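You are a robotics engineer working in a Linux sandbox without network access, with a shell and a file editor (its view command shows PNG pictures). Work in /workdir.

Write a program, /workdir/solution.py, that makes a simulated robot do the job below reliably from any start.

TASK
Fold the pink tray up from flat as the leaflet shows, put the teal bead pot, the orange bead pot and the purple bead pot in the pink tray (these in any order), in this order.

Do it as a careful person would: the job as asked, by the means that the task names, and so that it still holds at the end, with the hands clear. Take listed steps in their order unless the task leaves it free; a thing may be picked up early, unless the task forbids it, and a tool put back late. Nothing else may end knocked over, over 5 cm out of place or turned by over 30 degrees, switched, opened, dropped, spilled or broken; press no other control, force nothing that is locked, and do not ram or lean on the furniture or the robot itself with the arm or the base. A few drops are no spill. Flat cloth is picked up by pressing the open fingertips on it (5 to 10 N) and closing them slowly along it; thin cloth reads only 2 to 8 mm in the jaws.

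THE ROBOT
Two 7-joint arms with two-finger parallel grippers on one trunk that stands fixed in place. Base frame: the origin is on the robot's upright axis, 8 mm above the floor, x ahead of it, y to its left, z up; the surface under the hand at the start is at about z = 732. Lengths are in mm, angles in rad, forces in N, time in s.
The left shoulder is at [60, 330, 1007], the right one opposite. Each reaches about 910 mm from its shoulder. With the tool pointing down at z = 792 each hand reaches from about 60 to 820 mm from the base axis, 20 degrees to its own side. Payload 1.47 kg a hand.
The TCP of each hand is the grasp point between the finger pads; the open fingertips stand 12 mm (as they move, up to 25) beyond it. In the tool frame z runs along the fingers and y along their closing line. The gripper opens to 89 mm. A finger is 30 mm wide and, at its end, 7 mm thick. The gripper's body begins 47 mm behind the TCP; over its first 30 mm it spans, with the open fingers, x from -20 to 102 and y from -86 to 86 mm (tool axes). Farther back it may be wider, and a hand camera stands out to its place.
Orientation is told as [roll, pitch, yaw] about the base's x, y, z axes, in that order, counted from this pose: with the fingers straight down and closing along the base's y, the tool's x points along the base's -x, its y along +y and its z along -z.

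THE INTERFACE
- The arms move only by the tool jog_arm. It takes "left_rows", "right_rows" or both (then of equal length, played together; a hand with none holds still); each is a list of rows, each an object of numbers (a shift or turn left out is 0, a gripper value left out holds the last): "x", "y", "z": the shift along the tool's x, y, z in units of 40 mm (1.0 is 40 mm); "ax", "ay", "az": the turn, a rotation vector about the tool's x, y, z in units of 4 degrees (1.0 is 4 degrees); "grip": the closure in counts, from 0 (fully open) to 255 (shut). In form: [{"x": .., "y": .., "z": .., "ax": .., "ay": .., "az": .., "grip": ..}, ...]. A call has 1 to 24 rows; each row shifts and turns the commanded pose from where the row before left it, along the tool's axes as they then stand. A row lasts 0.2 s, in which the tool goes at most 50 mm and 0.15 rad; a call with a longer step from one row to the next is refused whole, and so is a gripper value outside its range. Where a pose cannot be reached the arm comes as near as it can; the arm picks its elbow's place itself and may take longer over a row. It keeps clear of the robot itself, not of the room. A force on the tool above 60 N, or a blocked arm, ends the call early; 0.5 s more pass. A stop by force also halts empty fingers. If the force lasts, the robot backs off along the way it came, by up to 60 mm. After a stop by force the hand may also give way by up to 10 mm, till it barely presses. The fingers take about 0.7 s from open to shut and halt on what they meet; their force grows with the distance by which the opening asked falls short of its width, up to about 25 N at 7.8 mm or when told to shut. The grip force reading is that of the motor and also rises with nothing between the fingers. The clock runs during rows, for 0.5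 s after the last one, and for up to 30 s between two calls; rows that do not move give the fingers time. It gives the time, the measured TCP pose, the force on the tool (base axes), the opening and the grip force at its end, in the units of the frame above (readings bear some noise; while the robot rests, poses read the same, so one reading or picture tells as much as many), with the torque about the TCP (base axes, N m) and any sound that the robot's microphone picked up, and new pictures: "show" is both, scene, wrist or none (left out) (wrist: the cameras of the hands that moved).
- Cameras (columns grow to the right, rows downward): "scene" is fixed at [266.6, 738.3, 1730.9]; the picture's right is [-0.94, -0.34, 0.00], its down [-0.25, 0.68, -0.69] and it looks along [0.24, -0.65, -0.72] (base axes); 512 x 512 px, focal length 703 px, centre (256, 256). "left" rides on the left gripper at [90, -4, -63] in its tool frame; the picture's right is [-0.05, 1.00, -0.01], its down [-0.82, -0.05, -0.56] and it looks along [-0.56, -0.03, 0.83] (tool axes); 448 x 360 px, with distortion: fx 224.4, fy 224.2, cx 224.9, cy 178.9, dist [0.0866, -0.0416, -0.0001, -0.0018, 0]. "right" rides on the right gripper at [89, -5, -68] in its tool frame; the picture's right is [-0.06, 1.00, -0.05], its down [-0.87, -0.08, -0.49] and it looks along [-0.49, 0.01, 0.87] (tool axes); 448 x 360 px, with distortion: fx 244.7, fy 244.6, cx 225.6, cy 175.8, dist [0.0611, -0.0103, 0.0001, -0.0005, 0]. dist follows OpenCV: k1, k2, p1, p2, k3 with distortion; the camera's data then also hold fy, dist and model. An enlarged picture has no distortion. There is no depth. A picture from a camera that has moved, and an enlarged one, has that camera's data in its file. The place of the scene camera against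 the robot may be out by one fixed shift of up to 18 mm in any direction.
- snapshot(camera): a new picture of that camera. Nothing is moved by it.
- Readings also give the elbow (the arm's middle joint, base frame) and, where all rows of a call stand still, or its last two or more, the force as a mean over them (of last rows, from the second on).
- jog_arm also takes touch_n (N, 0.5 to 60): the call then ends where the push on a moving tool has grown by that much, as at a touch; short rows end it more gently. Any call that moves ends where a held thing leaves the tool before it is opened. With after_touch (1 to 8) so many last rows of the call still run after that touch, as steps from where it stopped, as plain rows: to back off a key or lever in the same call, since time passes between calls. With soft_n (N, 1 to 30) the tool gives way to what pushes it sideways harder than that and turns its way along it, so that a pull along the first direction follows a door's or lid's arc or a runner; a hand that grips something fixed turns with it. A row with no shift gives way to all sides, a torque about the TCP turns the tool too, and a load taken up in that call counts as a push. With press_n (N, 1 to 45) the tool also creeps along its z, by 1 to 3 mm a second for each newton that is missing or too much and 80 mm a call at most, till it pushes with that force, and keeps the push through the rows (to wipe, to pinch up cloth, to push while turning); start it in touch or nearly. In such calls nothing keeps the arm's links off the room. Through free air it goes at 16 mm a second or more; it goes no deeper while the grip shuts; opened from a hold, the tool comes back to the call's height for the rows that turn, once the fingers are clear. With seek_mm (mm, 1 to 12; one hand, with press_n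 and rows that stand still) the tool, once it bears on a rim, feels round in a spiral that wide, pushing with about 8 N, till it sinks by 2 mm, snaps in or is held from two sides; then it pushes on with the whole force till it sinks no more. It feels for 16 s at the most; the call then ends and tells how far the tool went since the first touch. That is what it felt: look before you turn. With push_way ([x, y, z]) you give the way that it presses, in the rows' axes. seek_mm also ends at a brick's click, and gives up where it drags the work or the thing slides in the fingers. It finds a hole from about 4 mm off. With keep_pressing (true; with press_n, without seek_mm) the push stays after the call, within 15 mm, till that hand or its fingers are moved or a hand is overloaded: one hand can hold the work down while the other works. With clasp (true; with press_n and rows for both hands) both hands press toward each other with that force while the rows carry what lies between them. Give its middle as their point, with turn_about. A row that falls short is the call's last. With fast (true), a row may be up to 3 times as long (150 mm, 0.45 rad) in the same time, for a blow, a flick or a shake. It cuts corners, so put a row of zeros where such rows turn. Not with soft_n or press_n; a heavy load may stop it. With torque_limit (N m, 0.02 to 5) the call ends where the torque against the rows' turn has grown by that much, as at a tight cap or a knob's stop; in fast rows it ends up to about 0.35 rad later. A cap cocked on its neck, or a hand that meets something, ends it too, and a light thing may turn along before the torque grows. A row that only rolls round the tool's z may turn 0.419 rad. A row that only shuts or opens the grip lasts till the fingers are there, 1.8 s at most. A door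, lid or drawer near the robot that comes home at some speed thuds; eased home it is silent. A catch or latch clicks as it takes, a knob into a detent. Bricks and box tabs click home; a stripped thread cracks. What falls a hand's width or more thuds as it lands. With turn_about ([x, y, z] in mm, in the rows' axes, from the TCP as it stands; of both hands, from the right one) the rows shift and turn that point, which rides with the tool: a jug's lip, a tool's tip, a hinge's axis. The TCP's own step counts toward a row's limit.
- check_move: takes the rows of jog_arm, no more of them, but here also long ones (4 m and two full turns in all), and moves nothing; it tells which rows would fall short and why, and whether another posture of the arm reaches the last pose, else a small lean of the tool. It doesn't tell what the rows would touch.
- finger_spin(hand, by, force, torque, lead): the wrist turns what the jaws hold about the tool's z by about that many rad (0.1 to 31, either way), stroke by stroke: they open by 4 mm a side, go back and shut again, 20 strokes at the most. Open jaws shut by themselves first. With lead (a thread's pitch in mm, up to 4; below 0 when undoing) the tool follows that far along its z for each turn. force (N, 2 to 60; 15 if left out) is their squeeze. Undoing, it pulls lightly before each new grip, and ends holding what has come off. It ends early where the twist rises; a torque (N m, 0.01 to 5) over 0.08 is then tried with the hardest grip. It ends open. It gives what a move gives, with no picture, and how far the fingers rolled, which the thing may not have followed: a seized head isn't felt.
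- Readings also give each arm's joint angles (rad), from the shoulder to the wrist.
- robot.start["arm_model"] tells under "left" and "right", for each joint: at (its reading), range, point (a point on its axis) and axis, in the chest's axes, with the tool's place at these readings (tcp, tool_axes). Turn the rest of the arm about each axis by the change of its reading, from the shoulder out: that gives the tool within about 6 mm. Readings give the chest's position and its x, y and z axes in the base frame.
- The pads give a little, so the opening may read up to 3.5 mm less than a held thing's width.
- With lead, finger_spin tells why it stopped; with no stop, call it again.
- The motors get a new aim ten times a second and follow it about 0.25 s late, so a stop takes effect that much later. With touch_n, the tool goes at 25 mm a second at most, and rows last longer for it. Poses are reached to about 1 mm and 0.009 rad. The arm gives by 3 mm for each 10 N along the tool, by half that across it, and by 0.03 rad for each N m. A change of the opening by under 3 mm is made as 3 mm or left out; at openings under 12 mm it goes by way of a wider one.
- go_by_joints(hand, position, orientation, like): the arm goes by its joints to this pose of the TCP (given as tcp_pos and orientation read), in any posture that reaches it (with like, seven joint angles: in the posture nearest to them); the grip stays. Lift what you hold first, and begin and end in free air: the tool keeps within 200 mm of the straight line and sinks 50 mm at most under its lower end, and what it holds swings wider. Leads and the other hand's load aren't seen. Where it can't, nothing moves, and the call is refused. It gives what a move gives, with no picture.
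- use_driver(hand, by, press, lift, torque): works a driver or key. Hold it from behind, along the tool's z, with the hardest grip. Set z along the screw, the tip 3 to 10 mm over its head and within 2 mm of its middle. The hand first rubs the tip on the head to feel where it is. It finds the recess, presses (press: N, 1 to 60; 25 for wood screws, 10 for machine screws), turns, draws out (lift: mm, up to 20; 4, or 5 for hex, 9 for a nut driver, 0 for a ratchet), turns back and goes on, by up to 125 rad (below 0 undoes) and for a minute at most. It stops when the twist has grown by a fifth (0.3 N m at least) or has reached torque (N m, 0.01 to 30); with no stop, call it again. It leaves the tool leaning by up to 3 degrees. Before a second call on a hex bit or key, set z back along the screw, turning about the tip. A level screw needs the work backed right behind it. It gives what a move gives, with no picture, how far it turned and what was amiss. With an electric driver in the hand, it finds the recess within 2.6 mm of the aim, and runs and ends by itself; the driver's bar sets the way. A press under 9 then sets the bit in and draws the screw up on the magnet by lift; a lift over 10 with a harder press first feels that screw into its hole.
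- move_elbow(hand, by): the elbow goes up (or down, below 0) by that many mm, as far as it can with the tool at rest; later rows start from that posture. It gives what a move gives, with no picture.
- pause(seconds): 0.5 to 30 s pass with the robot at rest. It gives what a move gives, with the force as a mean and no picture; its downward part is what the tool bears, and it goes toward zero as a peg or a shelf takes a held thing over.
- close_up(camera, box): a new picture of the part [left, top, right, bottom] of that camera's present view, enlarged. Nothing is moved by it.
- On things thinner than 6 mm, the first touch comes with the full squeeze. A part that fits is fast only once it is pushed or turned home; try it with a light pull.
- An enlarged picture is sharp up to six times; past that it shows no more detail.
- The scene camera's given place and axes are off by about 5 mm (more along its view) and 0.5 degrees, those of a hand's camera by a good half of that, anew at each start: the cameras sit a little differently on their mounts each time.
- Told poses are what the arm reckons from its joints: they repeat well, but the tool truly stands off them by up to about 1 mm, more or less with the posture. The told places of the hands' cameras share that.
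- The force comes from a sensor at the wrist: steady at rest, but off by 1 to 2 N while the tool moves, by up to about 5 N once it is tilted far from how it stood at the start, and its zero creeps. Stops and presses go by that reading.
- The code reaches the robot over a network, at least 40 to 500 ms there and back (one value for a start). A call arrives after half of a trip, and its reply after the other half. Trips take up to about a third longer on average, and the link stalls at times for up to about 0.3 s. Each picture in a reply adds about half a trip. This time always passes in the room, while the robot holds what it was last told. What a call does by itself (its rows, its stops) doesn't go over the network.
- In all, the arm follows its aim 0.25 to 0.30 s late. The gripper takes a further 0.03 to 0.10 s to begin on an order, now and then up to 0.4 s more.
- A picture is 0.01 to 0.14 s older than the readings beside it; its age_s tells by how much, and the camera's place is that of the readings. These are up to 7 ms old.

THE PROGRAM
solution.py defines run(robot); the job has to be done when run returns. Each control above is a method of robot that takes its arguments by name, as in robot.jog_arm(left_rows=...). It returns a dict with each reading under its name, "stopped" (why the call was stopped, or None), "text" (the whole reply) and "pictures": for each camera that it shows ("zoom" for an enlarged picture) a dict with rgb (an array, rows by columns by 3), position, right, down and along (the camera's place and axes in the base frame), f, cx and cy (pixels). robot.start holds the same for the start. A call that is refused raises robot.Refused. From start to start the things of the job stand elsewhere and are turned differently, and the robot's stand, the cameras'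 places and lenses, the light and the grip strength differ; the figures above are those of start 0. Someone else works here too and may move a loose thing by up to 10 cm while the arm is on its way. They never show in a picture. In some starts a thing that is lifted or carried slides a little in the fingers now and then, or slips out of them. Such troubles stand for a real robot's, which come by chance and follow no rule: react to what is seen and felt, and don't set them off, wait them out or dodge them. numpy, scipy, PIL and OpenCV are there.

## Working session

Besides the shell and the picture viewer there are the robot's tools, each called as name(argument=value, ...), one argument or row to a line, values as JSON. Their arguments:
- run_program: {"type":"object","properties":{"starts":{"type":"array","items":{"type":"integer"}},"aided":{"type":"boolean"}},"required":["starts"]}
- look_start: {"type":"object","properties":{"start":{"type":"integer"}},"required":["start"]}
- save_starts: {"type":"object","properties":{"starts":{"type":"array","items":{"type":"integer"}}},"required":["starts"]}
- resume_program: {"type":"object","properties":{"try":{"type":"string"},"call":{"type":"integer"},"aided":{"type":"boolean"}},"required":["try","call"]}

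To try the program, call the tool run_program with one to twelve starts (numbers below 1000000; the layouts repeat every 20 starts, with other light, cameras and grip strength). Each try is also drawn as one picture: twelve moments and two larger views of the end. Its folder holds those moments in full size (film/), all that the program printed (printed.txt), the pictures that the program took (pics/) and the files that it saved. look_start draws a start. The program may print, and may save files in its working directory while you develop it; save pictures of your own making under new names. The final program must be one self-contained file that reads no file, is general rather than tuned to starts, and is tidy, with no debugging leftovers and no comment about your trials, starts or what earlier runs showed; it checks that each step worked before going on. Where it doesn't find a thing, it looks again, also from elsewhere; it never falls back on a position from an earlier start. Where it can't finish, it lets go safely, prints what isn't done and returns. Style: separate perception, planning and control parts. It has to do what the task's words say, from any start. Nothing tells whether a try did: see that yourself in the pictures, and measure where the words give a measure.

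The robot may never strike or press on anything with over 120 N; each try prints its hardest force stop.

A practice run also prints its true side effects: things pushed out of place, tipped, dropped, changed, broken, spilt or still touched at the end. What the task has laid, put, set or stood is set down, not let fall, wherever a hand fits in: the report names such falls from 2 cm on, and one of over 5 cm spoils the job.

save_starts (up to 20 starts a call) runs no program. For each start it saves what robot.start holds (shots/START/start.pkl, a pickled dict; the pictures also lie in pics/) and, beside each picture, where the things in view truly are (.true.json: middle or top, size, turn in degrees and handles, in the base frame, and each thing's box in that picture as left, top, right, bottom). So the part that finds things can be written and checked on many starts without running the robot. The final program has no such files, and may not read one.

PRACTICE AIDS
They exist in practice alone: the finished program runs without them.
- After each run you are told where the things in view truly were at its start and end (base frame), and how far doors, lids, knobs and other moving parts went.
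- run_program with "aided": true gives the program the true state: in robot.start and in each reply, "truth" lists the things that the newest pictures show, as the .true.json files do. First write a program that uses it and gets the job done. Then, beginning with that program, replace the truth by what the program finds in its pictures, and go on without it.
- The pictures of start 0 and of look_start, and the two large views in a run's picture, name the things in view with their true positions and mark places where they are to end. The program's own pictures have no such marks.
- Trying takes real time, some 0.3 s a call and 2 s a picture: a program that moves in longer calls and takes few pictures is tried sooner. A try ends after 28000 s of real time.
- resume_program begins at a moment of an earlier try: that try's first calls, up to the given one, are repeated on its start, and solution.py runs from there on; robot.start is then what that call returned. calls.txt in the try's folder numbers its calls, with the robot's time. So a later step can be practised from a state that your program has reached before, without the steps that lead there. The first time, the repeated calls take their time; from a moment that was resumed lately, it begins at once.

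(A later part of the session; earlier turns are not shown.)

```bash
cd /workdir && cat src/a_base.py src/e_plan.py src/f_arms.py
```

```text
"""Folds the pink roll-end tray from its flat blank and packs the three bead pots into it.

The file has four parts: shared geometry, perception, planning and control.
Lengths are in mm, angles in degrees and forces in N. The tray's frame has its origin on the
table under the middle of the base, x across the tray (away from the robot) and y along it.
"""
import re
from collections import namedtuple
from contextlib import suppress
from itertools import product

import cv2
import numpy as np
from scipy import ndimage
from scipy.optimize import minimize
from scipy.spatial.transform import Rotation
from scipy.stats import theilslopes

# ======================================================================================
# Geometry
# ======================================================================================

LEFT, RIGHT = 1, -1                  # a hand, and the end of the tray on that hand's side
FAR, NEAR = 1, -1                    # the tray's long walls
HANDS = (RIGHT, LEFT)
WALLS = (NEAR, FAR)
LONG_CREASES = [('wall', wall) for wall in WALLS]
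NAME = {LEFT: 'left', RIGHT: 'right'}

CARD = 1.5                           # thickness of the card
WALL_X, END_Y, EAR_Y = 58.5, 96.0, 93.5      # where the creases round the base lie
WALL, RIM, INNER = 46.0, 5.0, 44.0   # long and outer walls, top of an end, inner wall
FLAP = WALL + RIM + INNER            # an end flap when it is straight
EAR = [(0, 1.5), (48, 1.5), (54, 6), (54, 29), (30, 42.5), (0, 44.5)]     # an ear's outline

BOARD = 12.0                         # thickness of the board under the pots
POT_HEIGHT, POT_RADIUS = 35.0, 22.0
COLOURS = ('teal', 'orange', 'purple')

SHOULDER = np.array([60.0, 330.0, 1007.0])   # the left one; the right is its mirror image
OPEN = 88.9                          # widest opening of a gripper
FINGER_HALF = 15.0                   # half the width of a finger

Pose = namedtuple('Pose', 'p R width', defaults=[None])


def vec(*values):
    return np.array(values, float)


def sin(angle):
    return np.sin(np.radians(angle))


def cos(angle):
    return np.cos(np.radians(angle))


def rot_x(angle):
    return np.array([[1, 0, 0], [0, cos(angle), -sin(angle)], [0, sin(angle), cos(angle)]])


def rot_y(angle):
    return np.array([[cos(angle), 0, sin(angle)], [0, 1, 0], [-sin(angle), 0, cos(angle)]])


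def rot_z(angle):
    return np.array([[cos(angle), -sin(angle), 0], [sin(angle), cos(angle), 0], [0, 0, 1]])


def wrap(angle, period=360.0):
    return (angle + period / 2) % period - period / 2


class Frame(namedtuple('Frame', 'x y z yaw')):
    """An upright frame in the robot's base frame."""

    @property
    def origin(self):
        return vec(self.x, self.y, self.z)

    def to_base(self, points):
        return np.asarray(points, float) @ rot_z(self.yaw).T + self.origin

    def from_base(self, points):
        return (np.asarray(points, float) - self.origin) @ rot_z(self.yaw)

    def shifted(self, x, y):
        return Frame(*self.to_base((x, y, 0)), self.yaw)

    def turned(self, angle):
        return self._replace(yaw=self.yaw + angle)

    def gap(self, other):
        """How far the ends of the tray would lie apart in the two frames."""
        turn = np.radians(wrap(self.yaw - other.yaw, 180))
        return np.hypot(self.x - other.x, self.y - other.y) + END_Y * abs(turn)


class Failure(Exception):
    """A step did not work."""



def blank_outline():
    """Points round the flat blank."""
    quarter = [(104.5, 0), (104.5, 60), (102, 123), (88, 148), (54, 191), (0, 191)]
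    half = quarter + [(-x, y) for x, y in quarter[::-1]]
    return np.array([(x, y, 0) for x, y in half] + [(-x, -y, 0) for x, y in half])


def shortfall(needed, room):
    return np.maximum(needed - room, 0)


def choose_workplace(table, frame):
    """A place for folding that both hands reach well, with room round it for the leaning hands."""
    room = ([(190, y, 0) for y in range(-100, 161, 40)]
            + [(x, y, 0) for x in range(-120, 121, 20) for y in (-220, -180, -140, 180, 220)])
    footing = [(-122, -100, 0), (-112, 150, 0)]
    x, y = np.meshgrid(np.arange(360, 621, 4.0), np.arange(0, 281, 4.0))
    shifts = np.stack([x.ravel(), y.ravel(), np.zeros(x.size)], -1)
    options = []
    for yaw in range(-12, 13, 2):
        turned = Frame(0, 0, frame.z, yaw)
        cost = (shortfall(0, table.to_things(turned.to_base(room) + shifts[:, None])).max(axis=1) * 10
                + shortfall(0, table.to_edge(turned.to_base(footing) + shifts[:, None])).max(axis=1) * 20
                + np.linalg.norm(shifts[:, :2] - (470, 60), axis=1) + 2 * abs(yaw))
        options.append((cost.min(), Frame(*shifts[cost.argmin(), :2], frame.z, yaw)))
    return min(options)[1]


def plan_slide(table, start, goal):
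    """The diagonal to hold the blank by, and the frames to slide it through, clear of other things."""
    def cost(diagonal, frames):
        total = 0.0
        for first, last in zip([start] + frames, frames):
            for values in np.linspace(first, last, 8):
                frame = Frame(*values)
                fingers = frame.to_base([(hand * diagonal * 70, hand * y, 0) for hand in HANDS for y in (152, 182)])
                risk = (shortfall(12, table.to_things(frame.to_base(blank_outline()))).max()
                        + shortfall(25, table.to_things(fingers)).max() + 2 * shortfall(10, table.to_edge(fingers)).max())
                total += (1 + risk ** 2 / 4) * (first.gap(last) + 10)
        return total

    change = np.subtract(goal, start)
    options = [(diagonal, [Frame(*(start + change * (x, y, 0, turn) + vec(0, detour, 0, 0))), goal])
               for diagonal, x, y, turn, detour in product((1, -1), (0, 0.5, 1), (0.5, 1), (0, 0.5, 1), (0, 40))]
    return min(options, key=lambda option: cost(*option))


def board_end(board, frame):
    """A frame on the end of the board that is nearer the tray, with its x along the board."""
    way = board.axis * np.sign((board.middle - frame.origin) @ board.axis)
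    return Frame(*(board.middle - board.half_length * way), np.degrees(np.arctan2(way[1], way[0])))


def pull_from_under(board, frame):
    """Where the blank is clear of the board when it is drawn out along it; None if it is clear now."""
    if not board:
        return None
    end = board_end(board, frame)
    flaps = [(x, y, 0) for x in range(-56, 57, 8) for y in (-193, -170, -147, 147, 170, 193)]
    depth, across, _ = end.from_base(frame.to_base(np.vstack([flaps, blank_outline()]))).T
    under = (depth > 0) & (np.abs(across) < board.half_width - 3)
    if not under.any():
        return None
    return frame._replace(yaw=end.yaw).shifted(-depth[under].max() - 15, 0)._replace(yaw=frame.yaw)


def board_pusher(end, standoff, height):
    """Both fingers side by side before the board's end."""
    return place(end, (-standoff, 0, height), upright(0), 36, fingertips(36) + vec(FINGER_HALF, 0, 0))


def draw_back(table, frame):
    """A place in easier reach, which the tray can have once no finger needs the table in front of it."""
    for distance in np.arange(min(frame.x - 470, 60), 0, -10):
        nearer = frame.shifted(-distance, 0)
        if table.to_things(nearer.to_base(blank_outline())).min() > 8:
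            return nearer
    return frame


def watch_pose(frame):
    """Where the left hand keeps the tray in view while the right hand fills it."""
    return place(frame._replace(yaw=0), (-20, 340, 260), upright(90), OPEN)


def pot_pose(lid, heading, height, width=None):
    """The fingertips that high over the middle of a pot's lid."""
    return place(Frame(*lid, 0), (0, 0, height), upright(heading), width, fingertips(2 * POT_RADIUS))


def pot_lookouts(spot, wide):
    """Two poses from which the right hand's camera sees a spot well from different sides."""
    return [pot_pose(spot + vec(0, offset, 0), 90, height, 68)
            for offset, height in (((170, 200), (30, 230)) if wide else ((120, 110), (0, 90)))]


def pot_search_places(board, frame):
    """Spots to look for pots round, the likeliest first."""
    places = [frame.origin + vec(x, y, 0) for x, y in ((0, -200), (0, 0), (60, -380), (-100, -380))]
    return [board.middle] + places if board else places


def in_tray(frame, lid):
    return np.all(np.abs(frame.from_base(lid)[:2]) < (WALL_X - 12, END_Y - 12))


def pot_heading(lid, others, frame):
    """The hand's heading for a pot, at which the fingers come down well away from other pots and the tray."""
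    def room(heading):
        fingers = lid + np.array([(x, y, 0) for x in (-15, 0, 15) for y in (-42, -28, 28, 42)]) @ upright(heading).T
        to_walls = (np.abs(frame.from_base(fingers)[:, :2]) - (WALL_X, END_Y)).max(axis=1)
        to_pots = [np.linalg.norm((fingers - other)[:, :2], axis=1).min() - POT_RADIUS for other in others]
        return min(18, *to_pots, *(-to_walls if in_tray(frame, lid) else to_walls))
    return max((90, 105, 75, 120, 60, 135, 45, 30, 15, 0), key=room)


def free_place(frame, lids):
    """Where the next pot's lid is to come: in a row along the tray, or else wherever there is room."""
    places = frame.to_base([(x, y, CARD + POT_HEIGHT) for x in (0, -14, 14) for y in (54, 0, -54, 27, -27)])
    return max(places, key=lambda place: min([np.linalg.norm((place - lid)[:2]) for lid in lids] + [50]))

# ======================================================================================
# Control
# ======================================================================================

class Arms:
    """Moves the hands along poses in the base frame and keeps the newest readings."""
    OUT_OF_REACH = 'out of reach'

    def __init__(self, robot):
        self.robot = robot
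        self.reading = robot.start
        self.aim = {hand: self.pose(hand) for hand in HANDS}
        self.mounts = {hand: np.zeros(6) for hand in HANDS}
        self.clicks = 0              # how many the microphone has picked up

    def pose(self, hand):
        axes = Rotation.from_euler('xyz', self.reading[NAME[hand] + '_orientation']).as_matrix() @ upright(180)
        return Pose(vec(*self.reading[NAME[hand] + '_tcp_pos']), axes)

    def width(self, hand):
        return self.reading[NAME[hand] + '_grip_width']

    def view(self, hand):
        self._note(self.robot.snapshot(camera=NAME[hand]))
        return View(self.reading['pictures'][NAME[hand]], self.mounts[hand])

    def _note(self, reply):
        self.reading = {**self.reading, **reply}
        self.clicks += ' '.join(re.findall(r'heard:.*', reply['text'])).count('click')

    def _rows(self, hand, poses):
        rows, last = [], self.aim[hand]
        for pose in poses:
            shift = last.R.T @ (pose.p - last.p) / 40
            turn = np.degrees(Rotation.from_matrix(last.R.T @ pose.R).as_rotvec()) / 4
            row = dict(zip(('x', 'y', 'z', 'ax', 'ay', 'az'), np.r_[shift, turn].tolist()))
            if pose.width is not None:
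                row['grip'] = int(round(255 * (1 - pose.width / OPEN)))
            rows.append(row)
            last = pose
        return rows

    def _play(self, steps, **options):
        """Sends one row for each pose, and tells why the arms stopped, if they did."""
        interruptions = 0
        while any(steps.values()):
            rows = {NAME[hand] + '_rows': self._rows(hand, poses[:24]) for hand, poses in steps.items()}
            self._note(self.robot.jog_arm(**rows, **options))
            stop = self.reading['stopped'] or (self.OUT_OF_REACH if self.OUT_OF_REACH in self.reading['text'] else None)
            for hand, poses in steps.items():
                self.aim[hand] = self.pose(hand) if stop else poses[:24][-1]
            if not stop:
                steps = {hand: poses[24:] for hand, poses in steps.items()}
            elif 'left the tool' in stop and interruptions < 12:     # card that springs off a finger reads so
                interruptions += 1
                row = int(re.search(r'row (\d+)', stop).group(1)) if 'row ' in stop else 24
                row = min(row, *map(len, steps.values()))
                steps = self._steps({hand: poses[row - 1:] for hand, poses in steps.items()}, 40)
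            else:
                return stop
        return None

    def _steps(self, paths, step):
        steps, last = {hand: [] for hand in paths}, dict(self.aim)
        for goals in zip(*paths.values()):
            segments = {hand: Segment(hand, last[hand], goal) for hand, goal in zip(paths, goals)}
            count = max(segment.rows_needed(step) for segment in segments.values())
            for hand, segment in segments.items():
                steps[hand] += [segment.at((index + 1) / count) for index in range(count)]
                last[hand] = segment.end
        return steps

    def reach(self, paths, step=35.0):
        """Goes through the poses of each hand's path together, at most step in a row, as far as the arms reach."""
        stop = self._play(self._steps(paths, step))
        if stop not in (None, self.OUT_OF_REACH):
            raise Failure(f'a move {stop}')

    def move(self, paths, step=35.0):
        """The same, but the hands have to arrive, except for what the arms give under a load."""
        self.reach(paths, step)
        for hand, path in paths.items():
            if not (close(self.aim[hand], path[-1], 8) and close(self.pose(hand), path[-1], 20)):
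                raise Failure(f'the {NAME[hand]} hand fell short of its goal')

    def swing(self, hand, goal):
        """Through free air by the joints, which also sets the elbow upright again."""
        orientation = Rotation.from_matrix(goal.R @ upright(180).T).as_euler('xyz')
        try:
            self._note(self.robot.go_by_joints(hand=NAME[hand], position=goal.p.tolist(),
                                               orientation=orientation.tolist(), like=posture(hand, goal)))
        except self.robot.Refused:
            self.reach({hand: [goal]})
        self.aim[hand] = self.pose(hand)

    def travel(self, goals, floor):
        """From free air to the goals, or as near as the arms come, crossing no lower than the height floor."""
        starts = {hand: self.pose(hand) for hand in goals}
        self.aim.update(starts)
        crossing = [hand for hand, goal in goals.items() if not close(goal, starts[hand], 20)]
        self.reach({hand: [raised(starts[hand], max(floor - starts[hand].p[2], 0))] for hand in crossing})
        for hand in sorted(crossing, key=lambda hand: hand * (starts[hand].p[1] - goals[hand].p[1])):
            self.swing(hand, raised(goals[hand], max(floor - goals[hand].p[2], 0)))
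        self.reach({hand: [goal] for hand, goal in goals.items()})
        self.aim.update({hand: self.pose(hand) for hand in goals})

    def grip(self, hand, width):
        self._play({hand: [self.aim[hand]._replace(width=width)]})
        return self.width(hand)

    def lower(self, hand, depth, force=3.0):
        """Lowers the hand gently, and tells whether it met something on the way."""
        steps = self._steps({hand: [raised(self.aim[hand], -depth)._replace(width=None)]}, 2 * force / 3)
        return self._play(steps, touch_n=force) is not None

    def press(self, hand, force):
        """Leaves the hand pressing down."""
        pose = self.aim[hand]._replace(width=None)
        self._play({hand: [pose] * 6}, press_n=force, keep_pressing=True, push_way=(-pose.R[2]).tolist())

    def ease_off(self, hand):
        """Lifts a pressing hand off its work."""
        self.aim[hand] = self.pose(hand)
        self._play(self._steps({hand: [raised(self.aim[hand], 24)]}, 4))
        self.aim[hand] = self.pose(hand)

    def go_home(self):
        """Lifts both hands over everything on the table and takes them home."""
        self.travel(HOME, HOME[LEFT].p[2])
```

```bash
cd /workdir && cat src/d_plan.py; cat dev/tail.py; cat dev/sum.sh; cat dev/mk.sh; cat dev/x10.py; cat dev/state.py
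```

```text
# ======================================================================================
# Planning: poses and paths of the hands
# ======================================================================================

def upright(heading):
    """The tool's axes with the fingers straight down and the camera standing out toward heading."""
    return rot_z(heading) @ rot_x(180)


def heading_of(pose):
    return np.degrees(np.arctan2(pose.R[1, 0], pose.R[0, 0]))


def fingertips(width=0.0):
    """The point between the fingertips, in the tool's axes."""
    return vec(0, 0, np.interp(width, [0, 18.6, 44, 68, OPEN], [24.7, 25.3, 23.9, 19.7, 12.5]))


def place(frame, point, axes, width=None, tool_point=None):
    """The pose that puts a point of the tool, by default the fingertips, on a point of the frame."""
    axes = rot_z(frame.yaw) @ axes
    tool_point = fingertips(width or 0) if tool_point is None else tool_point
    return Pose(frame.to_base(point) - axes @ tool_point, axes, width)


def raised(pose, by):
    return pose._replace(p=pose.p + vec(0, 0, by))


def backed(pose, by):
    return pose._replace(p=pose.p - by * pose.R[:, 2])


def close(pose, other, distance):
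    return np.linalg.norm(pose.p - other.p) < distance and np.allclose(pose.R, other.R, atol=0.12)


class Segment:
    """A straight move of a hand, in which its camera never swings past its own shoulder."""

    def __init__(self, hand, start, end):
        self.start, self.end = start, end
        self.headings = [wrap(heading_of(pose) + 35 * hand) - 35 * hand for pose in (start, end)]
        self.lean, last_lean = (pose.R @ upright(heading).T for pose, heading in zip((start, end), self.headings))
        self.turn = Rotation.from_matrix(last_lean @ self.lean.T).as_rotvec()

    def rows_needed(self, step):
        turn = abs(self.headings[1] - self.headings[0]) + np.degrees(np.linalg.norm(self.turn))
        return int(np.ceil(max(np.linalg.norm(self.end.p - self.start.p) / step, turn / min(step / 2, 7.5), 1)))

    def at(self, share):
        heading = self.headings[0] + share * (self.headings[1] - self.headings[0])
        axes = Rotation.from_rotvec(share * self.turn).as_matrix() @ self.lean @ upright(heading)
        return Pose(self.start.p + share * (self.end.p - self.start.p), axes, self.end.width)


HOME = {RIGHT: Pose(vec(450, -230, 1120), upright(-90), OPEN), LEFT: Pose(vec(470, 300, 1120), upright(90), OPEN)}


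def posture(hand, pose):
    """Rough joint angles for a pose, with the elbow up and the wrist unwound.

    With the hand near its shoulder the elbow leans straight back, not out toward the room's walls.
    """
    wrist = pose.p - 250 * pose.R[:, 2] - SHOULDER * (1, hand, 1)
    bearing = np.degrees(np.arctan2(wrist[1], wrist[0]))
    stretched, folded = vec(-hand * bearing - 10, 15, 10, 115), vec(-5, -25, 5 - hand * bearing, 150)
    arm = stretched + np.interp(np.hypot(*wrist[:2]), (350, 400), (1, 0)) * (folded - stretched)
    return np.radians([*arm, 0, 55, hand * wrap(heading_of(pose) - bearing)]).tolist()


def survey_poses(frame, swing):
    """Both cameras over the blank; swing turns them from outward (90) through forward (0)."""
    x = min(frame.x - 30 + 110 * cos(swing), 590)
    return {hand: Pose(vec(x, frame.y + (150 + 20 * sin(swing)) * hand, frame.z + 250), upright(swing * hand), OPEN)
            for hand in HANDS}


def lookout(frame, hand, height=170):
    """Where a hand waits over its end of the tray, with the whole tray in view."""
    return place(frame, (0, 140 * hand, height), upright(90 * hand), OPEN)


def base_pose(frame, height):
    """The left hand's shut fingers over the blank's base."""
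    return place(frame._replace(yaw=0), (0, 40, height), upright(90), 0)


def notch_pose(frame, hand, diagonal, height, slack=0.0):
    """Shut fingers in the notch between an ear and the end flap, on the blank's diagonal (1 or -1)."""
    point = (hand * diagonal * (63 + slack), hand * (149 + slack), height)
    return place(frame, point, rot_x(6 * hand) @ upright(-90 * hand), 0, fingertips() + vec(FINGER_HALF, 0, 0))


class Peel:
    """The right hand walks its fingers under the near edge and turns the blank up like a page.

    The left hand meanwhile pins the far wall, whose crease is the page's spine.
    """
    Y, WIDTH, SPAN, SHOVE = -50.0, 50.0, 2 * WALL_X + WALL, 15.0
    FIRST, SECOND = vec(FINGER_HALF, -27, 23), vec(FINGER_HALF, 27, 23)      # leading corners of the fingers

    def __init__(self, frame):
        self.frame = frame

    def pin(self, height):
        return place(self.frame, (93, self.Y, height), rot_y(15) @ upright(90), 0)

    def first(self, lift, advance, roll=0.0, skew=0.0):
        point = (WALL_X - self.SPAN + advance, self.Y + 27, lift)
        return place(self.frame, point, rot_z(skew) @ rot_x(roll) @ upright(0), self.WIDTH, self.FIRST)

    def second(self, lift, advance, roll, skew, lean, depth=7.5):
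        point = (WALL_X - np.sqrt(self.SPAN ** 2 - lift ** 2) + advance, self.Y - 27, lift)
        axes = rot_y(-lean) @ rot_z(skew) @ rot_x(roll) @ upright(0)
        return place(self.frame, point, axes, self.WIDTH, self.SECOND - vec(0, 0, depth))

    def butt(self):
        """The first finger comes against the card's edge."""
        return [self.first(-0.7, advance, -0.5, -2.5) for advance in (-4, 3)]

    def walk(self):
        """The first finger drags the edge up; the second takes it over and leans under it.

        Friction carries the edge, so the hand keeps shoving the blank on under the pin.
        """
        drag = np.linspace((-0.7, 3, -0.5, -2.5), (9, 6.6, 8, -2.5), 7)[1:]
        hand_over = [(9, 7.3, 8, -1.2), (9, 8, 8, 0), (9, 8, 8, 1.2), (9, 8, 8, 2.5)]
        scoop = np.linspace((9, 10.4, 8, 2.5, 0), (38, self.SHOVE, 0, 2.5, 35), 9)[1:]
        return [self.first(*step) for step in (*drag, *hand_over)] + [self.second(*step) for step in scoop]

    def turn(self):
        """Up, back down, and out from under the edge."""
        steps = [(15, 0, 35, 7.5), (25, -2, 42, 9), (35, -2, 45, 14), (48, -2, 42, 18), (58, -2, 42, 18),
                 (72, -2, 42, 18), (55, -2, 42, 18), (35, -2, 42, 14), (28, -33, 35, 14)]
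        return [self.second(self.SPAN * sin(angle), self.SHOVE + advance, 0, 0, lean, depth)
                for angle, advance, lean, depth in steps]


class WallGrip:
    """A hand's grip on its long wall: the left hand has the far wall, the right hand the near one."""
    Y, DEPTH = 55.0, 24.0

    def __init__(self, frame, hand, tilt, heading):
        """The hand tilts toward its own end of the tray, in the plane of the wall."""
        self.frame, self.hand = frame, hand
        self.axes = rot_x(-tilt * hand) @ upright(heading)

    def at(self, angle, depth=DEPTH, width=None, page=0.0):
        """The fingertips that far from the crease, on a wall at that angle to the table."""
        swing = 2 * WALL_X * vec(1 - cos(page), 0, sin(page))
        crease = vec(self.hand * WALL_X, self.hand * self.Y, CARD / 2) + swing
        axes = rot_y(self.hand * (90 - angle)) @ self.axes
        return place(self.frame, crease, axes, width, fingertips() + vec(0, 0, depth))

    def approach(self, angle, steepness, width, page=0.0):
        """Onto the wall's top edge and on to the grip, with the hand no flatter than steepness."""
        grip = self.at(max(angle, steepness), width=width, page=page)
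        on_edge = self.at(angle, WALL, page=page)
        on_edge = grip._replace(p=on_edge.p + (on_edge.R - grip.R) @ fingertips())
        return [backed(on_edge, 45), on_edge, grip]

    def swing(self, start, end):
        return [self.at(angle) for angle in np.linspace(start, end, int(abs(end - start) / 7) + 2)]

    def tipped(self, angle, pitch):
        """The grip with the tray tipped up about the flap's tip at this hand's end, and lifted by as much as it sags."""
        pose, pivot = self.at(angle), self.frame.to_base((0, self.hand * (END_Y + FLAP), 0))
        turn = rot_z(self.frame.yaw) @ rot_x(-self.hand * pitch) @ rot_z(-self.frame.yaw)
        return raised(Pose(pivot + turn @ (pose.p - pivot), turn @ pose.R), 1.2 * pitch)


def ear_path(tray, wall, end, sweep):
    """Shut fingers come down outside an ear and push it round by sweep."""
    crease = vec(wall * (WALL_X + 38 * cos(tray['wall', wall])), end * EAR_Y, 27)
    first = max(tray['ear', wall, end], 0)
    path = []
    for angle in [first - 20, *np.linspace(first, sweep, 16)]:
        along, outward = vec(-wall * sin(angle), end * cos(angle), 0), vec(wall * cos(angle), end * sin(angle), 0)
        standoff = np.abs(outward) @ vec(11, FINGER_HALF, 0) + CARD / 2
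        path.append(place(tray.frame, crease + 28 * along + standoff * outward, rot_x(-10 * end) @ upright(90 * end), 0))
    return path


class EndFold:
    """The moves that fold an end. They are laid out in a section whose x points into the tray."""
    PITCHES = np.linspace(0, 9, 7)   # the tray is tipped up through these, so that a hand gets under the flap

    def __init__(self, frame, end):
        self.section, self.end = frame.turned(-90 * end), end

    def _scoop(self, x, z, lean, pitch=0.0):
        """The leading corners of both fingers at a point, counted from the crease of the tipped tray."""
        crease = vec(-END_Y, 0, 0) + (2 * END_Y + FLAP) * vec(1 - cos(pitch), 0, sin(pitch))
        return place(self.section, crease + (x, 0, z), rot_y(-lean) @ upright(0), 50, vec(FINGER_HALF, 0, 23))

    def _behind_outer_wall(self, angle, lean, pitch=0.0):
        return self._scoop(-40 * cos(angle) - CARD / 2, 40 * sin(angle), lean, pitch)

    def reach_under(self):
        """Under the flap of the tipped tray, and in past the top creases, which may be the softer ones."""
        steps = ((-116, 55, 33), (-113, -12, 33), (-88, -12, 33), (-80, 5, 40), (-70, 21, 45), (-42, 1, 45))
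        return [self._scoop(*step, self.PITCHES[-1]) for step in steps]

    def prop(self):
        """Bears the outer wall while the tray comes down again."""
        return [self._behind_outer_wall(40 - 4 * pitch, 45, pitch) for pitch in self.PITCHES[::-1]]

    def stand_up(self):
        """Pushes the outer wall upright, and comes away again."""
        steps = ((50, 42), (60, 38), (70, 34), (80, 30), (90, 30), (90, 30), (70, 34), (45, 42))
        return [self._behind_outer_wall(*step) for step in steps] + [self._scoop(-95, 40, 33)]

    def _inner_finger(self, x, z, width, lean=0.0, depth=0.0):
        """The pad of the finger nearer the tray's middle at a point of the section."""
        pad = fingertips(width) + vec(0, self.end * width / 2, -depth)
        return place(self.section, (x, 0, z), rot_y(-lean) @ upright(90 * self.end), width, pad)

    def push_upright(self, rest):
        """Shut fingers come down outside the flap and carry its tip up from the angle of rest."""
        def under_tip(angle, standoff=0.0):
            depth = min(8 + 0.3 * angle, FLAP * sin(angle) - 3)
            x = -END_Y - (FLAP + 4) * cos(angle) - 3 - 0.15 * depth - standoff
            return self._inner_finger(x, FLAP * sin(angle), 0, np.interp(angle, (30, 80), (20, 0)), depth)

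        outside = under_tip(rest, 20)
        return [raised(outside, 55), outside] + [under_tip(angle) for angle in np.linspace(rest, 90, 8)]

    def bend_rim(self):
        """Pushes right beside the two top creases; from farther out, only the softer one would bend."""
        steps = [(-3, 13, 0), (1, 11.5, 0), (4, 9, 0), (5.5, 6, 0), (6, 6, 20), (6, 6, 20), (8, 3, 20), (9.5, 0, 20),
                 (9.5, -8, 20), (9.5, -8, 20), (9.5, -8, 20), (10, 4, 20)]
        return [self._inner_finger(x - END_Y, z + WALL + CARD / 2, width) for x, z, width in steps]

    def gather(self):
        """The outer finger stands up an end that was rolled before and has sprung open."""
        steps = [(-46, 95, 84), (-46, 22, 84), (-16, 30, 84)] + [(-6, 43, width) for width in range(84, 41, -6)]
        return [self._inner_finger(x - END_Y + width, z, width) for x, z, width in steps]

    def roll(self):
        """One finger rolls the inner wall down over the ears while the other backs the outer wall."""
        path = []
        for angle in (165, 180, 195, 210, 220, 230, 240, 250, 260):
            distance = np.interp(angle, (180, 250), (31, 35))
            x = RIM - distance * cos(angle) - CARD / 2 * sin(angle)
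            z = WALL + distance * sin(angle) + CARD / 2 * (1 - cos(angle))
            path.append(self._inner_finger(x - END_Y, z, x + (8 if angle < 200 else 2)))
        return path

    def astride(self, inset, height, width):
        """The fingers on both sides of the end, their middle inset from its crease."""
        return place(self.section, (inset - END_Y, 0, height), upright(90 * self.end), width, fingertips())


def ear_clamp(frame, angle, lift):
    """The left fingertips over the top edges of the left ears, with the far wall at that angle.

    As the wall rises they also draw its ear in, which would else press the end flap down.
    """
    inset, height = 18.0, 43.3
    x, z = WALL_X + height * cos(angle) - inset * sin(angle), CARD / 2 + height * sin(angle) + inset * cos(angle)
    return place(frame, (x - (WALL_X - inset), EAR_Y + 0.25 * (90 - angle), z + lift), upright(90), 2 * (WALL_X - inset))


import pickle,traceback,functools
np.set_printoptions(precision=1,suppress=True,linewidth=200)
class Spy:
    def __init__(s,robot): s.r=robot; s.start=robot.start; s.Refused=robot.Refused; s.n=0; s.ey=(0,0); s.T={}; s.pots=[]; s.log=[]
    def __getattr__(s,k):
        def call(**kw):
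            r=getattr(s.r,k)(**kw); s.n+=1
            if k=='snapshot':
                for t in r.get('truth') or []: t['n']=s.n; s.T[t['name']]=t
                s.pots=[t['centre'][:2]+[t['foot_top_z'][1]] for t in r.get('truth') or [] if t['name']=='bead pot']
            if r.get('stopped') and 'as much as was asked' not in r['stopped']: print('  STOP',s.n,r['stopped'][:90])
            for l in r['text'].split('\n'):
                if re.search('sound|heard|click|thud|leant|out of reach|struck|knock',l): print('  SOUND',s.n,l[:90])
            if 'right_joint angles' in r:
                q=r['right_joint angles']; s.ey=min(getattr(s,'ey',(0,0)),(round(min(r['right_elbow'][1],-330+293*np.sin(q[1])*np.sin(q[0]))),s.n))
            return r
        return call
    def state(s,tray):
        t=s.T.get('pink tray')
        if not t: return ''
        F=Frame(*t['centre'][:2],tray.frame.z,t['yaw']%180-90); flip=-1 if abs(wrap(t['yaw']+90))>90 else 1
        out=[]
        for k,v in s.T.items():
            if 'now' in v and v['n']>=s.n-1 and abs(v['now'])>1.5:
                e='RL'[(1 if 'left' in k else -1)*flip>0] if 'left' in k or 'right' in k else ''
                w='nf'[(1 if 'back' in k else -1)*flip>0] if 'back' in k or 'front' in k else ''
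                out.append(('e' if 'ear' in k else 'o' if 'outer' in k else 'i' if 'inner' in k else 't' if 'top' in k else 'w')+w+e+'%.0f'%v['now'])
        return f"err{(np.array(tray.frame)-F)[[0,1,3]]} "+' '.join(sorted(out))
def short(tray):
    nm=lambda k:'p' if k=='page' else k[0][0]+('nf'[k[1]>0] if k[0] in('wall','ear') else '')+('RL'[k[-1]>0] if k[0]!='wall' else '')
    return lambda cr:' '.join(nm(k)+'%.0f'%tray[k] for k in cr)
_track=track_tray
def track_tray(tray,views,creases=()):
    r=_track(tray,views,creases); SPY.log.append(('track',SPY.n,tuple(tray.frame),tray.angles,[(v.picture,v.mount.copy()) for v in views],list(creases),dict(SPY.T)))
    print('  ',SPY.n,'see', 'NONE' if r is None else f"{np.array(r.frame)[[0,1,3]]} {r.agreement(views):.2f} {short(r)(creases)} | {SPY.state(r)}")
    return r
_lid=find_lid
def find_lid(colour,views,*a):
    r=_lid(colour,views,*a); SPY.log.append(('lid',SPY.n,colour,a,[(v.picture,v.mount.copy()) for v in views],SPY.pots))
    e=min((r-p for p in SPY.pots),key=np.linalg.norm) if r is not None and SPY.pots else ''
    print('  ',SPY.n,'lid',colour,r,e); return r
_board=find_board
def find_board(*a):
    r=_board(*a); t=SPY.T.get('pot board'); print('  ',SPY.n,'board',r and (r.middle[:2],r.axis[:2],round(r.half_length),round(r.half_width)),t and t['centre']); return r
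def traced(cls,name,res=False):
    f=getattr(cls,name)
    def g(self,*a,**k):
        if not res: print(SPY.n,name,*[x for x in a if isinstance(x,(int,str))])
        r=f(self,*a,**k)
        if res and (name!='grip' or a[1]==0): print("  ",SPY.n,name,getattr(a[0],"end",a[0]),np.round(r*1,1),SPY.state(self.tray) if name=="roll_end" else "")
        return r
    setattr(cls,name,g)
for n in "survey slide_blank turn_page crease_wall take_wall fold_ears raise_end square_walls free_blank close_end pack_pots pick_pot set_pot_down".split():
    if hasattr(Job,n): traced(Job,n)
traced(Job,"roll_end",True); traced(Job,"press_tabs_home",True); traced(Job,'feel_level',True); traced(Arms,'grip',True)
_run=globals().get('run')
def run(robot):
    global SPY
    SPY=Spy(robot)
    try:
        if 'main' in globals(): main(SPY)
        elif _run: _run(SPY)
        else:
            job=Job(SPY)
            for name,step in job.steps(): step()
            print('DONE')
    except Exception as e:
        print('FAILED',SPY.n,repr(e),[f.name for f in traceback.extract_tb(e.__traceback__)][1:])
        for c in ('scene','left','right'): robot.snapshot(camera=c)
        r=robot.pause(seconds=.5); print(*[np.array(r[h+k]) for h in ('left','right') for k in ('_tcp_pos','_joint angles')])
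    print('ELBOW',getattr(SPY,'ey',0))
    pickle.dump(SPY.log,open('views.pkl','wb'))
    print(' '*2500)

def resumed(robot):
    job=Job(robot); job.tray=Tray(Frame(*STATE['frame']),STATE['angles'])
    for h in HANDS: job.arms.mounts[h][:]=STATE['mounts'][h]
    job.board=Board(vec(*STATE['board']),vec(0,1,0),125,40)
    return job
def peek(job,tag='',cam='scene',h=None):
    SPY.snapshot(camera=cam); a=job.arms
    print('  ',SPY.n,tag,SPY.state(job.tray),*([] if h is None else ['F',np.array(a.reading[NAME[h]+'_ft_force']),'e',a.pose(h).p-a.aim[h].p,'w',a.width(h)]))
def peeking(job):
    mv=job.arms.move
    def move(paths,**k):
        mv(paths,**k); h=list(paths)[-1]
        if 'step' in k:
            SPY.snapshot(camera=NAME[h]); a=job.arms; other='LR'[h>0]
            print('     ',SPY.n,' '.join(x for x in SPY.state(job.tray).split(' ') if other not in x),'F',np.array(a.reading[NAME[h]+'_ft_force']))
    job.arms.move=move
#!/bin/bash
cd /workdir; date; r=${1:-$(ls runs | tail -1 | cut -c1-3)}
for d in runs/${r}_*; do echo "== ${d#runs/} $(grep -E 'STOP|SOUND|Stopped|FAILED|NONE|None|is folded|ELBOW' $d/printed.txt | sed 's/stopped in //; s/; the comm.*//; s/the held thing left the tool/LEFT/; s/heard: //; s/SOUND //; s/^ *//; s/The tray is folded.*/OK/; s/click, click/cc/' | cut -c1-70 | tr '\n' '|') pg$(grep -c turn_page $d/printed.txt) tw$(grep -c take_wall $d/printed.txt) ro$(grep -c roll_end $d/printed.txt) pk$(grep -c pick_pot $d/printed.txt)"; done
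#!/bin/bash
cd /workdir; cat src/*.py dev/tail.py "$@" > solution.py; python3 -c "import solution"
def main(robot):
    job=resumed(robot); a=job.arms; nt=a._note
    def note(r):
        nt(r)
        if not r.get('pictures'): print(a.pose(RIGHT).p,np.degrees(a.reading['right_joint angles']),a.reading['right_elbow'])
    a._note=note
    job.lids['teal']=vec(297,-184,781); job.packed['orange']=vec(0,54,36)
    job.pick_pot('teal'); job.set_pot_down('teal')
import sys,pickle,numpy as np
exec(''.join(open('/workdir/src/'+f).read() for f in ('a_base.py','b_see.py')))
log=pickle.load(open(f'/workdir/runs/{sys.argv[1]}/views.pkl','rb')); n=int(sys.argv[2]); M={}
T=[l for l in log if l[0]=='track']; l=[l for l in T if l[1]<=n][-1]
T0=T
if len(sys.argv)>3: T=[l for l in pickle.load(open(f'/workdir/runs/{sys.argv[3]}/views.pkl','rb')) if l[0]=='track']
two=[x for x in T if len(x[4])==2][-1]
M={h:two[4][i][1].tolist() for i,h in enumerate(HANDS)}
if two[4][0][0]['f']!=[x for x in T if len(x[4])==2][0][4][0][0]['f']: M={-h:m for h,m in M.items()}
tr=track_tray(Tray(Frame(*l[2]),l[3]),[View(p,m) for p,m in l[4]],l[5])
open('/workdir/dev/st.py','w').write('STATE='+repr(dict(frame=[float(x) for x in tr.frame],angles={k:float(v) for k,v in tr.angles.items()},mounts=M,board=T[-1][6].get('pot board',{'centre':[0,0,0]})['centre']))+'\n')
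```

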